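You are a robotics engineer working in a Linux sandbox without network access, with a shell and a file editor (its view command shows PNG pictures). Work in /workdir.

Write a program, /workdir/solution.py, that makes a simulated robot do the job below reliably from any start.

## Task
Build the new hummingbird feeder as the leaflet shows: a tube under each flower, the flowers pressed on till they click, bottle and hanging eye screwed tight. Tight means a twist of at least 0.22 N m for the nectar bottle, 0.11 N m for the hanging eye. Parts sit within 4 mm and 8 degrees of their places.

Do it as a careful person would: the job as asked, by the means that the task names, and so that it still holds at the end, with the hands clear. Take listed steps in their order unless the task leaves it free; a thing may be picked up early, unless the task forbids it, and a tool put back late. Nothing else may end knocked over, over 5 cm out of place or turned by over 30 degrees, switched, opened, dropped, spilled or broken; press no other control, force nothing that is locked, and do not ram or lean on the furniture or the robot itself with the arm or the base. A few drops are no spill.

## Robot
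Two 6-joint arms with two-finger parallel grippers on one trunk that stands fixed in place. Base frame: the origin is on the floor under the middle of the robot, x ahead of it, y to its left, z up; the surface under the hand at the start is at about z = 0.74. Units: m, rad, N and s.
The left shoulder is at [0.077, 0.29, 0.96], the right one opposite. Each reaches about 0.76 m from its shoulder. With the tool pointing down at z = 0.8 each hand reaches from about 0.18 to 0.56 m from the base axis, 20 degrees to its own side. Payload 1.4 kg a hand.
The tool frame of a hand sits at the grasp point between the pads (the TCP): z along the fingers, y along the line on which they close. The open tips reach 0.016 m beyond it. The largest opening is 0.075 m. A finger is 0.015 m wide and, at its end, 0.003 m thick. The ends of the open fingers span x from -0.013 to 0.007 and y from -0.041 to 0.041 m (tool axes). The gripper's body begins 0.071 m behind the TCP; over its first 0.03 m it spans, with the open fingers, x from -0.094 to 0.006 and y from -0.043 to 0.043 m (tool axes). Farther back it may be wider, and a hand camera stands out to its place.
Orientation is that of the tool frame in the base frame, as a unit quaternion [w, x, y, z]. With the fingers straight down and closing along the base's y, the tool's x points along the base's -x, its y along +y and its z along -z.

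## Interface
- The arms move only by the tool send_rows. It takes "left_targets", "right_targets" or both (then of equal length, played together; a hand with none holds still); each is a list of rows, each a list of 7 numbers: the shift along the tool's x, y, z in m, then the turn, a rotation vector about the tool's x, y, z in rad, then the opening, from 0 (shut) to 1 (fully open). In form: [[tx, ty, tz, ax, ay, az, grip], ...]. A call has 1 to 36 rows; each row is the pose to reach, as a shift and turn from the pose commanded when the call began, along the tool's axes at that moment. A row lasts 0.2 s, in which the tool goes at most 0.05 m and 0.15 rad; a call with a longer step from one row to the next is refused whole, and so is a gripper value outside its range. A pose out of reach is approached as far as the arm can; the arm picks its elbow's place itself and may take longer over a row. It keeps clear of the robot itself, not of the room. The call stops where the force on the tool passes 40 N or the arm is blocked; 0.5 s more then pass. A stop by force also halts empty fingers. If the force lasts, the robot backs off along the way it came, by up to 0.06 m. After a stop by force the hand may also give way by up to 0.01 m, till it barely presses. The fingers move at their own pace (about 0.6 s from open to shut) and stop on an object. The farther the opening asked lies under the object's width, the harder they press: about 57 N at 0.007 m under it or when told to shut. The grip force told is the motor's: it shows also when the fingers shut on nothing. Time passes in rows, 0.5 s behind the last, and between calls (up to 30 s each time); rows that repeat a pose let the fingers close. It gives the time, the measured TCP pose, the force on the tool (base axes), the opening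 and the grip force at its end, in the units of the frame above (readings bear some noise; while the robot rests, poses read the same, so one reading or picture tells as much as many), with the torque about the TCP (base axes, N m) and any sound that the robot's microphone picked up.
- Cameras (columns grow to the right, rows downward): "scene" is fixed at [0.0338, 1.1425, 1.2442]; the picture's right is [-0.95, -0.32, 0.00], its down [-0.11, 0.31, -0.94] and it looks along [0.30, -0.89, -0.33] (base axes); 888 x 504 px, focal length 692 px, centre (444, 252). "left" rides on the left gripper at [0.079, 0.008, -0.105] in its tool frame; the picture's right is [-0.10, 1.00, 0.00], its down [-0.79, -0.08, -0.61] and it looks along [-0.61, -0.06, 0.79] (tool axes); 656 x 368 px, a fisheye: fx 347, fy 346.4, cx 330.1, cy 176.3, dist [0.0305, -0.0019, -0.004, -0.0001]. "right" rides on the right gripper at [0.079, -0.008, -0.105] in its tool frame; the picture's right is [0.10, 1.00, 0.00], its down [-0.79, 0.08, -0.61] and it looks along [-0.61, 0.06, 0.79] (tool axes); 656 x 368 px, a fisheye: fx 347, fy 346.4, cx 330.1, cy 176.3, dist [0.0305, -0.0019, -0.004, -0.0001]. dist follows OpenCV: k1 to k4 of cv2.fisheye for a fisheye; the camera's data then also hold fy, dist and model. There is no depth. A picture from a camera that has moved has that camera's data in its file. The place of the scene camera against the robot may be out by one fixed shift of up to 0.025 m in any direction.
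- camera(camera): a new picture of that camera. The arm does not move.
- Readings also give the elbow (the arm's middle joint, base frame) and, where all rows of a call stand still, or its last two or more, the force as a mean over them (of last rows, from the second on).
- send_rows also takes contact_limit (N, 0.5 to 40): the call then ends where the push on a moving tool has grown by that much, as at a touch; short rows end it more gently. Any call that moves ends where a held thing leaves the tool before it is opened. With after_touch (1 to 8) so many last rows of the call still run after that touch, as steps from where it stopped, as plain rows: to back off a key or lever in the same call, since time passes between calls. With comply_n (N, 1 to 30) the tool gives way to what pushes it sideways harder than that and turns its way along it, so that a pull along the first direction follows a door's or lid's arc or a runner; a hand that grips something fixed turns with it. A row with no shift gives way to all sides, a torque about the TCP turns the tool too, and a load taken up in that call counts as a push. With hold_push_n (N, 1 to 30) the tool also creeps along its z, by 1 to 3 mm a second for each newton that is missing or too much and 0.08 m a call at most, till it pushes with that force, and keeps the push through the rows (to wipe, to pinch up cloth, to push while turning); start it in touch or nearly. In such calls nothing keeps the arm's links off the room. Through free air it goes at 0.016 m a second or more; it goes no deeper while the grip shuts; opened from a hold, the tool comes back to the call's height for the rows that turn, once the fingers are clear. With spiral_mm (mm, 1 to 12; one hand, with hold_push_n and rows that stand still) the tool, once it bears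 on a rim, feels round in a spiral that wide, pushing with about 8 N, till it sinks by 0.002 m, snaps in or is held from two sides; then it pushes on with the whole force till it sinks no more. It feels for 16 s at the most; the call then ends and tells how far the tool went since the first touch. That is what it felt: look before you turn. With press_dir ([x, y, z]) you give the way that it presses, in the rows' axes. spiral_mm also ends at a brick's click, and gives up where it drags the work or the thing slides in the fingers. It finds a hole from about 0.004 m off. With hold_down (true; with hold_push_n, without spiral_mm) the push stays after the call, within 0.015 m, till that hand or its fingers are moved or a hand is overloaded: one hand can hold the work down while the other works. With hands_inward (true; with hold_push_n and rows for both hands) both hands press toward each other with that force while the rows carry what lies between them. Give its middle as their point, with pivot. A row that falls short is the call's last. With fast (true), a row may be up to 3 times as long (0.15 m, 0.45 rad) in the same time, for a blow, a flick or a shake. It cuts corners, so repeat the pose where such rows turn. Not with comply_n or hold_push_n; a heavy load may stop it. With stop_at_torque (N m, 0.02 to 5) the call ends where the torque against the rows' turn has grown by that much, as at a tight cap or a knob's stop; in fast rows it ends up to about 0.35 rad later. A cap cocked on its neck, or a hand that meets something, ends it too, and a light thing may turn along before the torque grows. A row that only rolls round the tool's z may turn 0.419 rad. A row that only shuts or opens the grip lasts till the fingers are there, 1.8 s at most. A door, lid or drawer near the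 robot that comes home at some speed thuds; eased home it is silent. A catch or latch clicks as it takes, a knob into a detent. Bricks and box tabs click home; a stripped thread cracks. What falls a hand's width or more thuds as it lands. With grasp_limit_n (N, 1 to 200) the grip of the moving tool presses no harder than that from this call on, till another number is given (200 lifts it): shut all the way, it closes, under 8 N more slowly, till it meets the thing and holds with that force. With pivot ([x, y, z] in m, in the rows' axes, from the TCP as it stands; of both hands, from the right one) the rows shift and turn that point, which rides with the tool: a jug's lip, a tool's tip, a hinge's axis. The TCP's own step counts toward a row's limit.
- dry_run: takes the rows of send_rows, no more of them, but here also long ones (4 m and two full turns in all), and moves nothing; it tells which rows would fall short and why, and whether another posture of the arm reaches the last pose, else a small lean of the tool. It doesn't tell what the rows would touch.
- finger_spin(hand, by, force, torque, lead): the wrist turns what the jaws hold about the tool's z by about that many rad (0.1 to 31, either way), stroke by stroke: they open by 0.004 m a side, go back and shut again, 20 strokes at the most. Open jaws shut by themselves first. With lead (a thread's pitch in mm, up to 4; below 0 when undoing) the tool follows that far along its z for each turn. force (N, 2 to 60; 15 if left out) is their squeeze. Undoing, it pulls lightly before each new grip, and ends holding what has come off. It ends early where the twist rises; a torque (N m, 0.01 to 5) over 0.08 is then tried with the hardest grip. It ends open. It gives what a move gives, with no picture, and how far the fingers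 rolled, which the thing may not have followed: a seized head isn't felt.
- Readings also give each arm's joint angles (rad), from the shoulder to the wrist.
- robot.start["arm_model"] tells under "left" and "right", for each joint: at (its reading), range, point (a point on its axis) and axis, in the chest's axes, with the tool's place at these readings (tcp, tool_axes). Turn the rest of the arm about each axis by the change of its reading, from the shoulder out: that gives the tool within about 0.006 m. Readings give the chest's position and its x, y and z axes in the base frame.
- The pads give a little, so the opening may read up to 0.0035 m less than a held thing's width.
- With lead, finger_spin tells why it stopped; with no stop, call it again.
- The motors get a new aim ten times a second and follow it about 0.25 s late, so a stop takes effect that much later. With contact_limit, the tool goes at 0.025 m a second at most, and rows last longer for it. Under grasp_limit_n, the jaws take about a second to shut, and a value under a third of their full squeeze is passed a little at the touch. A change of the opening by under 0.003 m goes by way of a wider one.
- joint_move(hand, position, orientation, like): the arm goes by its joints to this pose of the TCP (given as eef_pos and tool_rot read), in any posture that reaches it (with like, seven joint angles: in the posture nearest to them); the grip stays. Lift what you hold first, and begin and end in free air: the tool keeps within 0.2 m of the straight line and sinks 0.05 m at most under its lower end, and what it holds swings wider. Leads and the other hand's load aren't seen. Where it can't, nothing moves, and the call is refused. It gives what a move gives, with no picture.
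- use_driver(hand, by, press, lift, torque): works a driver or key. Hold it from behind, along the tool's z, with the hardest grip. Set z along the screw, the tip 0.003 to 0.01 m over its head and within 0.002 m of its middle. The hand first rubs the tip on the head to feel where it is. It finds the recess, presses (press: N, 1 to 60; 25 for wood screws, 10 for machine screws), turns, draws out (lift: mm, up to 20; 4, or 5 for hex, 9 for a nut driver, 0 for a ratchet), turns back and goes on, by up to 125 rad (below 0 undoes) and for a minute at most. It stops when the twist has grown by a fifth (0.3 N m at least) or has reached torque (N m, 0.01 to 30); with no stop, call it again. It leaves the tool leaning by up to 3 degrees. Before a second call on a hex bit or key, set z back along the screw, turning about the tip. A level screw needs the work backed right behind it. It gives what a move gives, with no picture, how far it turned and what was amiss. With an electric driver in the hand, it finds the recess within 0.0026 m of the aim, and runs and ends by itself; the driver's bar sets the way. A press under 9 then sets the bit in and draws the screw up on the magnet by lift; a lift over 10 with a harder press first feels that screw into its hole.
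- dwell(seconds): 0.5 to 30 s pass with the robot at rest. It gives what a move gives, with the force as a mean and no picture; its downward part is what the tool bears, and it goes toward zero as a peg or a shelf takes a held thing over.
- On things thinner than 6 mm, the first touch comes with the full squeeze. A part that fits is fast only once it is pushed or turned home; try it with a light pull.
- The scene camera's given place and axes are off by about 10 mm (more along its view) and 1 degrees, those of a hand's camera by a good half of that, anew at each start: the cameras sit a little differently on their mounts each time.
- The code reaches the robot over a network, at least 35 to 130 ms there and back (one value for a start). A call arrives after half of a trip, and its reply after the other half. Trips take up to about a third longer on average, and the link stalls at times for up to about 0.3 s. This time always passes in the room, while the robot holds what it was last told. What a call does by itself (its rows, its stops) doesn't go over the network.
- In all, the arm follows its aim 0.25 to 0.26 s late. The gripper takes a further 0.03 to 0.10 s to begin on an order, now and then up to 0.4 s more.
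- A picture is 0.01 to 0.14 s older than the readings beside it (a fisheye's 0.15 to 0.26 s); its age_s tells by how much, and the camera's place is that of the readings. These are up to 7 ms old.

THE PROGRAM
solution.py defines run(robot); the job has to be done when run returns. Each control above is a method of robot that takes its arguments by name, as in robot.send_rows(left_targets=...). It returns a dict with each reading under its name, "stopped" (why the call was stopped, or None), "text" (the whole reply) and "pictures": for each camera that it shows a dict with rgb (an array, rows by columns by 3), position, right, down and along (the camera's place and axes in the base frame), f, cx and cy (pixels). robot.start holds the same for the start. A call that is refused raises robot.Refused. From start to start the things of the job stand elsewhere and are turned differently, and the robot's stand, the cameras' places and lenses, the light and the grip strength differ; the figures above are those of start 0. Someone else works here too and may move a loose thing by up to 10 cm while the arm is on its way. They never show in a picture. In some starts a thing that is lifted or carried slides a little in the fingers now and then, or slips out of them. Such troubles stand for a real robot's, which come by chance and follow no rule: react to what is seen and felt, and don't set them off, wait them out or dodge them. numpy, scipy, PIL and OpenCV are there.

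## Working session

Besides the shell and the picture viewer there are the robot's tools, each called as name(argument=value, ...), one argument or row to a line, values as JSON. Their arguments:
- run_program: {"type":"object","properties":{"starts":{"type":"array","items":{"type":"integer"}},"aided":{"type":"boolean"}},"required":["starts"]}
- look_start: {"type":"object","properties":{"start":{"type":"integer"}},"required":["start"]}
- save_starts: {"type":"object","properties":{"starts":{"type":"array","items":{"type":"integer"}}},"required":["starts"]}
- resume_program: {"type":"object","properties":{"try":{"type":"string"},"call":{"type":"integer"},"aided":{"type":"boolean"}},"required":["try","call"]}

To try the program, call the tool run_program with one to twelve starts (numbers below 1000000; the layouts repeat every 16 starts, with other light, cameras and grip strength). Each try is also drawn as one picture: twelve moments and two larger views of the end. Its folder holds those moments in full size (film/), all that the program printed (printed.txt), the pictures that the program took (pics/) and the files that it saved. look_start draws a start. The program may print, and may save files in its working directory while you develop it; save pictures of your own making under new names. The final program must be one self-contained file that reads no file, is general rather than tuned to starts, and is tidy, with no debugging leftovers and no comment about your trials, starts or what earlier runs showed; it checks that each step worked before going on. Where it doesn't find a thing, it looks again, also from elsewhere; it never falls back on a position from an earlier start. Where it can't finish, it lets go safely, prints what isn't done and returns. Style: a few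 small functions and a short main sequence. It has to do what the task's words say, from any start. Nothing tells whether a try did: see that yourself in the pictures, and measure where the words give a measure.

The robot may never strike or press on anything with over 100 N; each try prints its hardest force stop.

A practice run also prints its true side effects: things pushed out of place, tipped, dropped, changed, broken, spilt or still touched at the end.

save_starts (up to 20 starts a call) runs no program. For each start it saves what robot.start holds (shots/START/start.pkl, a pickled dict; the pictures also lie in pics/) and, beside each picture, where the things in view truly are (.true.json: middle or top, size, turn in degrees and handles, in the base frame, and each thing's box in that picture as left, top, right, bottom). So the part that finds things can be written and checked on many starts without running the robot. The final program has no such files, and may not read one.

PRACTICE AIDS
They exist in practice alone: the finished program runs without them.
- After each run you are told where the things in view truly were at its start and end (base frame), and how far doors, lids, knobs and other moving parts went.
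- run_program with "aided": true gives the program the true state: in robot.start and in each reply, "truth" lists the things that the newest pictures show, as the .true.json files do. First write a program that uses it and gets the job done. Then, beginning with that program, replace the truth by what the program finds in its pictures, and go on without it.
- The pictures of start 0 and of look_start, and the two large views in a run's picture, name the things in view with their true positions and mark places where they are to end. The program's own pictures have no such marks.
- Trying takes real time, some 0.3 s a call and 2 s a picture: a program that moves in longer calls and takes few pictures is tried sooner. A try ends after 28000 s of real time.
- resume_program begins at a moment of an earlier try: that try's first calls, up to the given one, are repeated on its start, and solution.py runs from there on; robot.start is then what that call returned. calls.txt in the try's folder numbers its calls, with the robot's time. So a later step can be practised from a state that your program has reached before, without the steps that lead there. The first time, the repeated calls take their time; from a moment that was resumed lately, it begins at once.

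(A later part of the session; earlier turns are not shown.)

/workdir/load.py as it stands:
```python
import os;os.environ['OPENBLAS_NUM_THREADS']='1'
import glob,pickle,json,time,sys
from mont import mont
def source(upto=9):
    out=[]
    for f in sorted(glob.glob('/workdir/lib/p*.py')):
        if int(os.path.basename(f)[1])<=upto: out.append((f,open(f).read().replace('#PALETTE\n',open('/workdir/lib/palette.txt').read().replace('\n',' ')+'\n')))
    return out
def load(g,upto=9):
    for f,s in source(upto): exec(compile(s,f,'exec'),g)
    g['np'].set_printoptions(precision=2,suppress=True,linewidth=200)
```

```bash
cd /workdir && cat lib/p5_plan.py
```

```text
# ---------------------------------------------------------------- planning

ALL_ROUND = np.arange(24) * pi / 12
TILTS = np.radians([*range(-49, 50, 7), 52, 54.5, 56.5])
# The lowest corners of the camera and the palm.
BODY_CORNERS = np.array([(x, y * sign, z) for sign in (1, -1)
                         for x, y, z in ((106, 20, -124), (90, 20, -103), (-94, 43, -62), (6, 43, -68))]) * MM
# From the camera along z to what the fingertips hold.
SIGHT_LINE = at(0.0795, 0, -0.1055) @ turn(y=-0.53)
# The robot's own plate and shoulders.
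ROBOT = np.array([*product(np.linspace(0.09, 0.15, 6), np.arange(-0.45, 0.46, 0.01), (0.81, 0.835, 0.86)),
                  *[(x + dx, y + dy, z) for x, y, _ in SHOULDER.values()
                    for dx, dy in arc(0.068) for z in np.arange(0.87, 1.1, 0.02)]])

# How a part is held: the height on its axis, the directions in which the pads may close,
# its width there (mm), and a cost for a hold that is only second best.
HOLDS = {
    'basin': [(57, ALL_ROUND, 18, 0)],
    'cover': [(14.5, ALL_ROUND, 37.6, 0)],
    'tube': [(27, ALL_ROUND, 14.3, 0)],
    'flower': [(14, np.arange(10) * pi / 5, 30, 0), (14, (np.arange(10) + 0.5) * pi / 5, 31, 0.5)],
    'perch': [(37, (pi / 2, -pi / 2), 56, 0), (36, (0, pi), 7.7, 3)],
    'ring': [(3, ALL_ROUND, 35.5, 0)],
    'bottle': [(72, ALL_ROUND, 56, 0)],
    'moat': [(21, ALL_ROUND, 51.5, 0)],
    'eye': [(26, (pi / 2, -pi / 2), 5, 0), (26, (0, pi), 28, 0.25)],
}
Grasp = namedtuple('Grasp', 'T width tilt cost')
Goals = namedtuple('Goals', 'poses costs depth')
Plan = namedtuple('Plan', 'cost body side grasp opening goals')
# The tool's pose about the point that it holds, for each tilt.
APPROACHES = np.array([turn(y=-tilt) @ DOWN @ at(0.001 - 0.003 * np.sin(tilt), 0, -PADS[2]) for tilt in TILTS])


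def unknown_dots(world):
    """A steep hill over every large place far back where neither bare table nor a known thing has shown."""
    unknown = cv2.morphologyEx(1 - world.bare, cv2.MORPH_CLOSE, np.ones((5, 5))) & (1 - footprints(world.things(), 0.02))
    unknown = cv2.morphologyEx(unknown, cv2.MORPH_OPEN, np.ones((11, 11)))
    unknown[(MAP_POINTS[..., 0] < 0.5) | (abs(MAP_POINTS[..., 1]) > 0.52)] = 0
    height = cv2.distanceTransform(unknown, cv2.DIST_L2, 3) * CELL * 3
    return (MAP_POINTS + height[..., None] * [0, 0, 1])[(height > 0) & (height < 0.3)][::3]


def footprints(bodies, margin):
    taken = np.zeros(MAP_CELLS, np.uint8)
    for body in bodies:
        cells = ((body.dots()[:, :2] - MAP_CORNER) / CELL).round().astype(int)
        taken[tuple(np.clip(cells, 0, np.array(MAP_CELLS) - 1).T)] = 1
    return (cv2.distanceTransform(1 - taken, cv2.DIST_L2, 3) * CELL <= margin).astype(np.uint8)


def obstacles(world, moving=None):
    """Dots on everything but what the hands hold, the thing that is to be moved and what rides on it."""
    fixed = [body for body in world.things()
             if not isinstance(body.parent, Hand) and not (moving and moving in (body, body.parent))]
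    return np.vstack([ROBOT, unknown_dots(world), *[body.dots() for body in fixed]]).astype('f', order='F')


def tip_corners(opening):
    return np.array([(x, y * (opening / 2 + 0.003), 0.016) for x, y in product((0.006, -0.005), (1, -1))])


def seen_from(T, dots):
    return T[:3, :3].T.astype('f') @ dots.T - (T[:3, 3] @ T[:3, :3]).astype('f')[:, None]


def hand_gap(T, opening, dots):
    """The gap between the dots and the fingers, palm and camera of a hand at T, as far as it matters."""
    x, y, z = seen_from(T, dots)
    near = (abs(y) < 0.09) & (z < 0.04) & (z - x < 0.055) & ((x < 0.035) | (z < -0.07))
    x, y, z = x[near], abs(y[near]), z[near]
    outer = opening / 2 + np.maximum(0.0057 - 0.17 * z, 0.0035 - 0.375 * z)
    fingers = x - 0.006, z - 0.016, -0.06 - z, 0.7 * (z - x - 0.021), opening / 2 - 0.01 - y, y - outer
    palm = x - 0.009, -0.1 - x, z + 0.06, -0.25 - z, y - 0.053
    camera = x - 0.108, -x, z + 0.1, -0.17 - z, 0.79 * x + 0.61 * z - 0.01, y - 0.028
    return min(reduce(np.maximum, sides).min(initial=0.04) for sides in (fingers, palm, camera))


def load_gap(T, mesh, dots):
    x, y, z = seen_from(T, dots)
    return np.max([np.hypot(x, y) - mesh.girth, -z, z - 2 * mesh.middle[2]], 0).min()


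def clearance(hand, T, opening, dots, load=None):
    """The gap between a hand at T, with its load, and the dots, the table and the zone that the robot keeps out of."""
    gaps = [hand_gap(T, opening, dots) + hand.world.leeway, apply(T, BODY_CORNERS)[:, 2].min() - TABLE_Z,
            12 * (apply(T, tip_corners(opening))[:, 2].min() - TABLE_Z + 0.001)]
    if T[0, 3] < 0.33 and slack(hand.joints_for(T)) > 0:
        gaps.append(hand_gap(forward(hand.side, hand.joints_for(T)), opening, ROBOT) - 0.016)
    if load:
        gaps.append(load_gap(T @ load.T, load.mesh, dots))
    return min(gaps)


def crowding(gap):
    return np.inf if gap < 0.001 else 3 * max(1 - gap / 0.012, 0) ** 2


def blindness(T, dots):
    """A cost for a pose in which something stands between the camera and the fingertips."""
    x, y, z = seen_from(T @ SIGHT_LINE, dots)
    return 5 * ((np.hypot(x, y) < 0.01) & (z > 0) & (z < 0.115)).any()


def grasps(kind, T, shortfalls=(0,)):
    """Tool poses that hold a part at pose T, or fall a little short of its middle; the pads close as level as the floor demands."""
    floor = max(apply(T, MESH[kind].corners)[:, 2].min(), TABLE_Z)
    for (height, directions, width, cost), short in product(HOLDS[kind], shortfalls):
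        point, width = apply(T, [[0, 0, height * MM]])[0], width * MM
        slope = np.clip((point[2] - floor - 0.008) / (width / 2 + 0.012), 0.2, 0.55)
        for x, y, z in np.c_[np.cos(directions), np.sin(directions)] @ T[:3, :2].T:
            if abs(z) < slope and short < 0.007 + 0.17 * width:
                steep = TILTS > (0.7 if short else -pi)
                tools = at(*point) @ turn(z=np.arctan2(-x, y)) @ at(x=-short) @ turn(x=np.arcsin(z)) @ APPROACHES[steep]
                tools[:, 2, 3] += np.maximum(floor + 0.001 - apply(tools, tip_corners(width + 0.012))[..., 2].min(1), 0)
                yield from (Grasp(tool, width, tilt, cost + 2 * abs(z) + 150 * short) for tool, tilt in zip(tools, TILTS[steep]))


def backed_off(T, distance):
    return at(*unit([0, 0, 1] - T[:3, 2]) * distance) @ T


def shoulder_distance(xy):
    return min(norm(xy - shoulder[:2]) for shoulder in SHOULDER.values())


def strain(hand, T, reserve=0.0):
    """A cost that grows near the arm's limits and is endless beyond them; a reserve keeps the elbow bent by that much more."""
    q = hand.joints_for(T)
    stretch = np.interp(q[..., 2] - reserve, (0.22, 0.42, 0.7, 0.9), (8, 3, 0.3, 0))
    cost = 0.1 * q[..., 5] ** 2 + np.maximum(0.3 - slack(q), 0) * 2 + stretch
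    return np.where((slack(q) > 0.06) & (q[..., 2] > 0.42), cost, np.inf)


def distrust(hand, T):
    """A cost near the poses in which things have gone wrong."""
    scale = np.array([0.6, 0.6, 0.6, 0.06])
    return sum(1.2 * np.exp(-(((T - setback) / scale) ** 2).sum((-1, -2))) for setback in hand.setbacks)


def awkwardness(hand, T, depth=0):
    """The cost of working at a pose; to set a part into a seat that deep, the camera must look down and the elbow be bent."""
    tilt = np.arctan2(-T[..., 2, 0], -T[..., 2, 2])
    cost = (tilt - 0.15) ** 2 + distrust(hand, T)
    if not depth:
        return cost + strain(hand, T) + np.minimum(0.2 * strain(hand, at(z=0.02) @ T), 1)
    return cost + np.maximum(strain(hand, T), strain(hand, at(z=depth + 0.005) @ T, 0.2)) + 10 * np.maximum(abs(tilt) - 0.6, 0)


def cheapest(plans):
    return min(filter(None, plans), key=lambda plan: plan[0], default=None)


def easiest_place(hand, places, costs, width, dots, limit=np.inf):
    """The cost and index of the best of some tool poses at which to let go, if it is under the limit."""
    best = limit, None
    for k in np.argsort(costs)[:40]:
        if costs[k] < best[0] - 0.05:
            higher = dots[dots[:, 2] > apply(places[k], tip_corners(width))[:, 2].min() + 0.005]
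            gap = min(clearance(hand, at(z=0.007) @ places[k], width + 0.01, dots), clearance(hand, places[k], width + 0.01, higher))
            best = cheapest([best, (costs[k] + crowding(2 * gap) + blindness(at(z=0.007) @ places[k], dots), k)])
    return best


def easiest_goal(world, hand, body, goals):
    """The index of the goal to which the hand best takes what it holds, or None."""
    places = goals.poses @ inv(body.T)
    costs = awkwardness(hand, places, goals.depth) + goals.costs
    return easiest_place(hand, places, costs, hand.width, obstacles(world, body))[1]


def approach(hand, grasp, dots):
    """The cost of getting the fingers round a part among its neighbours, and the best opening for it."""
    best = np.inf, None
    for spare, risk in ((0.032, -0.1), (0.019, 0), (0.013, 0.6), (0.009, 2), (0.006, 4)):
        if risk < best[0] and (risk >= 0 or grasp.width < 0.015):
            gap = clearance(hand, grasp.T, grasp.width + spare, dots)
            best = cheapest([best, (crowding(gap) + risk, grasp.width + spare)])
            if gap < -spare / 2:
                break
    if best[1] is None:
        return best
    on_the_way = max(crowding(clearance(hand, backed_off(grasp.T, way), best[1], dots)) for way in (0.02, 0.045))
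    return best[0] + on_the_way + blindness(grasp.T, dots), best[1]


def plan_transfer(world, body, start, goals, dots):
    """The easiest arm and grasp for moving a part from a pose to one of the goals."""
    far = shoulder_distance(start[:2, 3]) > 0.62 and not goals.depth
    best, options = Plan(np.inf, *[None] * 5), list(grasps(body.kind, start, (0, 0.006, 0.011) if far else (0,)))
    picks = np.reshape([grasp.T for grasp in options], (-1, 4, 4))
    for hand in world.hands.values() if len(picks) and len(goals.poses) else ():
        costs = awkwardness(hand, picks) + [grasp.cost for grasp in options]
        usable = np.flatnonzero(costs < best.cost)
        places = goals.poses @ inv(start) @ picks[usable, None]
        costs = costs[usable, None] + awkwardness(hand, places, goals.depth) + goals.costs
        for tried, k in enumerate(np.argsort(costs.min(1))):
            if costs[k].min() + 0.02 * tried >= best.cost:
                break
            grasp = options[usable[k]]
            tight, opening = approach(hand, grasp, dots)
            cost, goal = easiest_place(hand, places[k], costs[k] + tight, grasp.width, dots, best.cost)
            if goal is not None:
                best = Plan(cost, body, hand.side, grasp, opening, goals)
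    return best if best.body else None


def free_spots(world, body, centre, count):
    """Places on the bare table with room around them for the body, the nearest to a point first."""
    others = [other for other in world.things() if body not in (other, other.parent)]
    table = cv2.morphologyEx(world.bare | footprints(world.things(), 0.02), cv2.MORPH_CLOSE, np.ones((7, 7)))
    room = cv2.distanceTransform(table, cv2.DIST_L2, 3) * CELL > max(0.75 * body.mesh.girth, 0.07)
    points, spots = MAP_POINTS[room & (footprints(others, max(body.mesh.radius + 0.015, 0.05)) == 0)][:, :2], []
    while len(points) and len(spots) < count:
        spots.append(points[norm(points - centre, axis=1).argmin()])
        points = points[norm(points - spots[-1], axis=1) > 0.08]
    return spots


def table_stops(world, body, centre):
    """Poses in which the part could be left on free places near a point; slim parts stand badly."""
    tilts = (0, pi / 2) if len(KINDS[body.kind].tilts) > 1 else (0,)
    spins = FIVE if lean(body.pose()) > 2.5 else FIVE[:1]
    stops = [(resting(body.kind, tipped(body.kind, tilt, yaw) @ spin, spot),
              2 * norm(spot - centre) + 4 * (body.kind in ('tube', 'perch') and not tilt))
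             for spot, tilt, yaw, spin in product(free_spots(world, body, centre, 8 - len(spins)), tilts, ALL_ROUND[::2], spins)]
    if not stops:
        raise Hopeless('there is no room on the table')
    return Goals(*map(np.array, zip(*stops)), 0)


def within_grasp(world, body):
    return bool(plan_transfer(world, body, body.pose(), Goals(body.pose()[None], 0, 0), obstacles(world, body)))


def plan_relay(world, body, goals):
    """The first move of the easiest way to a goal that leads over one or two stops on the table."""
    dots, start = obstacles(world, body), body.pose()
    stops = table_stops(world, body, np.array([0.42, np.clip(start[1, 3], -0.2, 0.2)]))
    for _ in range(2 * within_grasp(world, body)):
        onward = [plan_transfer(world, body, stop, goals, dots) for stop in stops.poses]
        useful = [k for k, plan in enumerate(onward) if plan]
        goals = Goals(stops.poses[useful], stops.costs[useful] + [1 + onward[k].cost for k in useful], 0)
        plan = plan_transfer(world, body, start, goals, dots)
        if plan or not useful:
            return plan
    return None


def turned_about(axis, T, angles):
    """The pose T turned clockwise about the vertical through a point, by each of the angles."""
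    return np.array([at(*axis) @ turn(z=-angle) @ at(*-axis) for angle in angles]) @ T


def sweep(hand, axis, T):
    """How far a hand at T can turn clockwise about the vertical through a point, up to half a turn."""
    angles = np.linspace(0, 3.1, 32)
    return angles[max(np.cumprod(strain(hand, turned_about(axis, T, angles)) < 0.7).sum() - 1, 0)]


def plan_stroke(world, body):
    """The arm and grasp with which a part on its thread can be turned farthest."""
    plans, axis = [], body.pose()[:3, 3]
    for hand, grasp in product(world.hands.values(), grasps(body.kind, upright(body.pose()))):
        if 0.1 < grasp.tilt < 0.8 and strain(hand, grasp.T) < 0.8 and strain(hand, backed_off(grasp.T, 0.02)) < np.inf:
            cost = 2 * abs(grasp.tilt - 0.24) + grasp.cost + 3 * norm((hand.T - grasp.T)[:3, 3]) + distrust(hand, grasp.T)
            plans.append(Plan(cost - sweep(hand, axis, grasp.T), body, hand.side, grasp, max(grasp.width, 0.028) + 0.019, None))
    return cheapest(plans)


def stretched(hand, T, most=0.5):
    """Joint angles for a pose, with the tool leant outward about its tip by as much as reach demands."""
    axis = np.cross([0, 0, 1], unit((SHOULDER[hand.side] - T[:3, 3]) * [1, 1, 0]))
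    for tilt in np.arange(0, most, 0.02):
        q = hand.joints_for(pose(T[:3, 3], rot(axis * tilt) @ T[:3, :3]))
        if slack(q) > 0.025 and q[2] > 0.38:
            return q
    return np.full(6, np.nan)


def straight(hand, start, end, step):
    """Joint angles along the straight way between two tool poses."""
    shift, spin = end[:3, 3] - start[:3, 3], rotvec(end @ inv(start))
    shares = np.linspace(0, 1, int(max(norm(shift) / step, norm(spin) / 0.09)) + 2)[1:]
    return np.array([stretched(hand, pose(start[:3, 3] + shift * s, rot(spin * s) @ start[:3, :3])) for s in shares])


def raised(hand, T, height):
    """Joint angles for the pose lifted to a height, and drawn in toward the shoulder if reach demands."""
    inward = unit((SHOULDER[hand.side] - T[:3, 3]) * [1, 1, 0])
    for draw in np.arange(0, 0.45, 0.01):
        q = stretched(hand, at(*inward[:2] * draw, max(height - T[2, 3], 0)) @ T, min(0.05 + 5 * draw, 0.8))
        if slack(q) > 0 and q[2] > min(0.38 + 6 * (height - T[2, 3]), 0.7):
            break
    return q


def paced(corners):
    """Joint angles a row apart along straight ways between the corners; a stretched arm goes more slowly."""
    path = [corners[0]]
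    for corner in corners[1:]:
        rows = 2
        while rows > 1:
            step = 0.085 * np.clip((path[-1][2] - 0.15) / 0.75, 0.4, 1)
            rows = int(abs((corner - path[-1]) * [1.3, 1.3, 1, 1, 1, 0.7]).max() / step) + 1
            path.append(path[-1] + (corner - path[-1]) / rows)


def plan_route(world, hand, end, opening, load):
    """The lowest way up, across and down that keeps the hand and its load well clear of everything."""
    dots, best = obstacles(world, load), (-np.inf, None)
    ends = [(T[:3, 3], clearance(hand, T, opening, dots, load)) for T in (hand.T, end)]
    for height in min(hand.T[2, 3], end[2, 3]) + np.arange(0, 0.3, 0.025):
        corners = [hand.q, raised(hand, hand.T, height), raised(hand, end, height), stretched(hand, end)]
        if np.isnan(corners).any():
            continue
        path = paced(corners)
        margin = min(clearance(hand, T, opening, dots, load)
                     - min(0.02, *[gap + 0.15 * norm(T[:3, 3] - p) - 0.003 for p, gap in ends])
                     for T in map(hand.true_pose, path))
        best = max(best, (margin, path), key=lambda pair: pair[0])
        if margin > 0:
            break
    return best[1]
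```

```bash
cd /workdir && cat mv.py | head -40; RUN=025 python mv.py 2 1.3 -- 68:410 68:412 68:415 68:425; cat mo.py; python mo.py 025 68 408 423
```

```text
# mv.py cols scale [box] -- 45:87 45:r346 ...   (run prefix via RUN env, default 018)
from view import *
a=sys.argv;k=a.index('--');box=list(map(int,a[3:k])) or (0,0,656,330);ims=[];lab=[];C={}
for x in a[k+1:]:
    s,x=x.split(':');raw=x[0]=='r';x=x.lstrip('r')
    d=sorted(glob.glob('runs/%s_start%s'%(os.environ.get('RUN','018'),s)))[0]
    if d not in C: C[d]=records(d)
    R=C[d]
    sel=[r for r in R if int(x.split('-')[0])<=r['call']<=int(x.split('-')[1])] if '-' in x else [min(R,key=lambda r:abs(r['call']-int(x)))]
    ims+=[draw(r,float(a[2]),box,raw) for r in sel];lab+=['%s:%d%s'%(s,r['call'],r['side'][0]) for r in sel]
mont(ims,int(a[1]),'v/m.png',1,lab)
# mo.py RUN start a b
from load import *
load(globals(),1)
d=f'runs/{sys.argv[1]}_start{sys.argv[2]}';a,b=map(int,sys.argv[3:5]);f=open(d+'/moves.pkl','rb')
while 1:
    try: m=pickle.load(f)
    except: break
    if a<=m[0]<=b:
        print(m[0],m[1][0],m[6],len(m[7]),(forward(m[1],m[3])[:3,3]*1000).round(),'lag',((m[2]-m[3])*1000).round().astype(int),'q',m[3],'F',m[4][:3].round())
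        if len(sys.argv)>5 and m[0]==int(sys.argv[5]): print(m[7])
408 l follow 25 [691. 115. 844.] lag [  7  -3   2 -10   3   1] q [-0.28  1.11  0.86  0.31  0.   -0.02] F [-5.  1. -1.]
411 l follow 6 [707. 115. 822.] lag [ 2 -8  3 10  0 -1] q [-0.28  1.21  0.77  0.28  0.   -0.02] F [ 6. -2.  0.]
413 l follow 6 [710. 115. 801.] lag [  3  13 -40  18   4   1] q [-0.28  1.28  0.71  0.29  0.   -0.02] F [-8.  2.  0.]
416 l follow 4 [713. 115. 800.] lag [  3  -1 -12   6   2   1] q [-0.27  1.3   0.67  0.3   0.   -0.02] F [-6.  2.  0.]
417 l shake 10 [716. 115. 806.] lag [ 3 -6 15 -9 -3  0] q [-0.27  1.31  0.64  0.31 -0.   -0.01] F [ 6. -1.  1.]
418 l shake 10 [709. 117. 799.] lag [  2   4 -13   7  -4  -2] q [-0.27  1.3   0.67  0.33 -0.   -0.01] F [-8.  3. -0.]
419 l grip 2 [713. 116. 809.] lag [ 2  8  6  2 -3 -2] q [-0.27  1.3   0.65  0.33 -0.   -0.01] F [-6.  1.  1.]
420 l grip 2 [713. 117. 809.] lag [ 2 10  6 -2 -2 -2] q [-0.27  1.29  0.65  0.34 -0.   -0.01] F [-8.  2.  0.]
421 l grip 2 [709. 118. 799.] lag [ 2  2 -9  4 -2 -2] q [-0.27  1.3   0.66  0.33 -0.   -0.01] F [-7.  2. -0.]
422 l follow 12 [694. 121. 831.] lag [  0  -3 -24  -2   0   0] q [-0.27  1.17  0.79  0.36 -0.   -0.01] F [ 2. -1. -1.]
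423 l follow 13 [696. 135. 835.] lag [ 2 -8 -8 -1  4 -1] q [-0.17  1.13  0.91  0.24  0.47  0.43] F [-0.  0. -0.]
```

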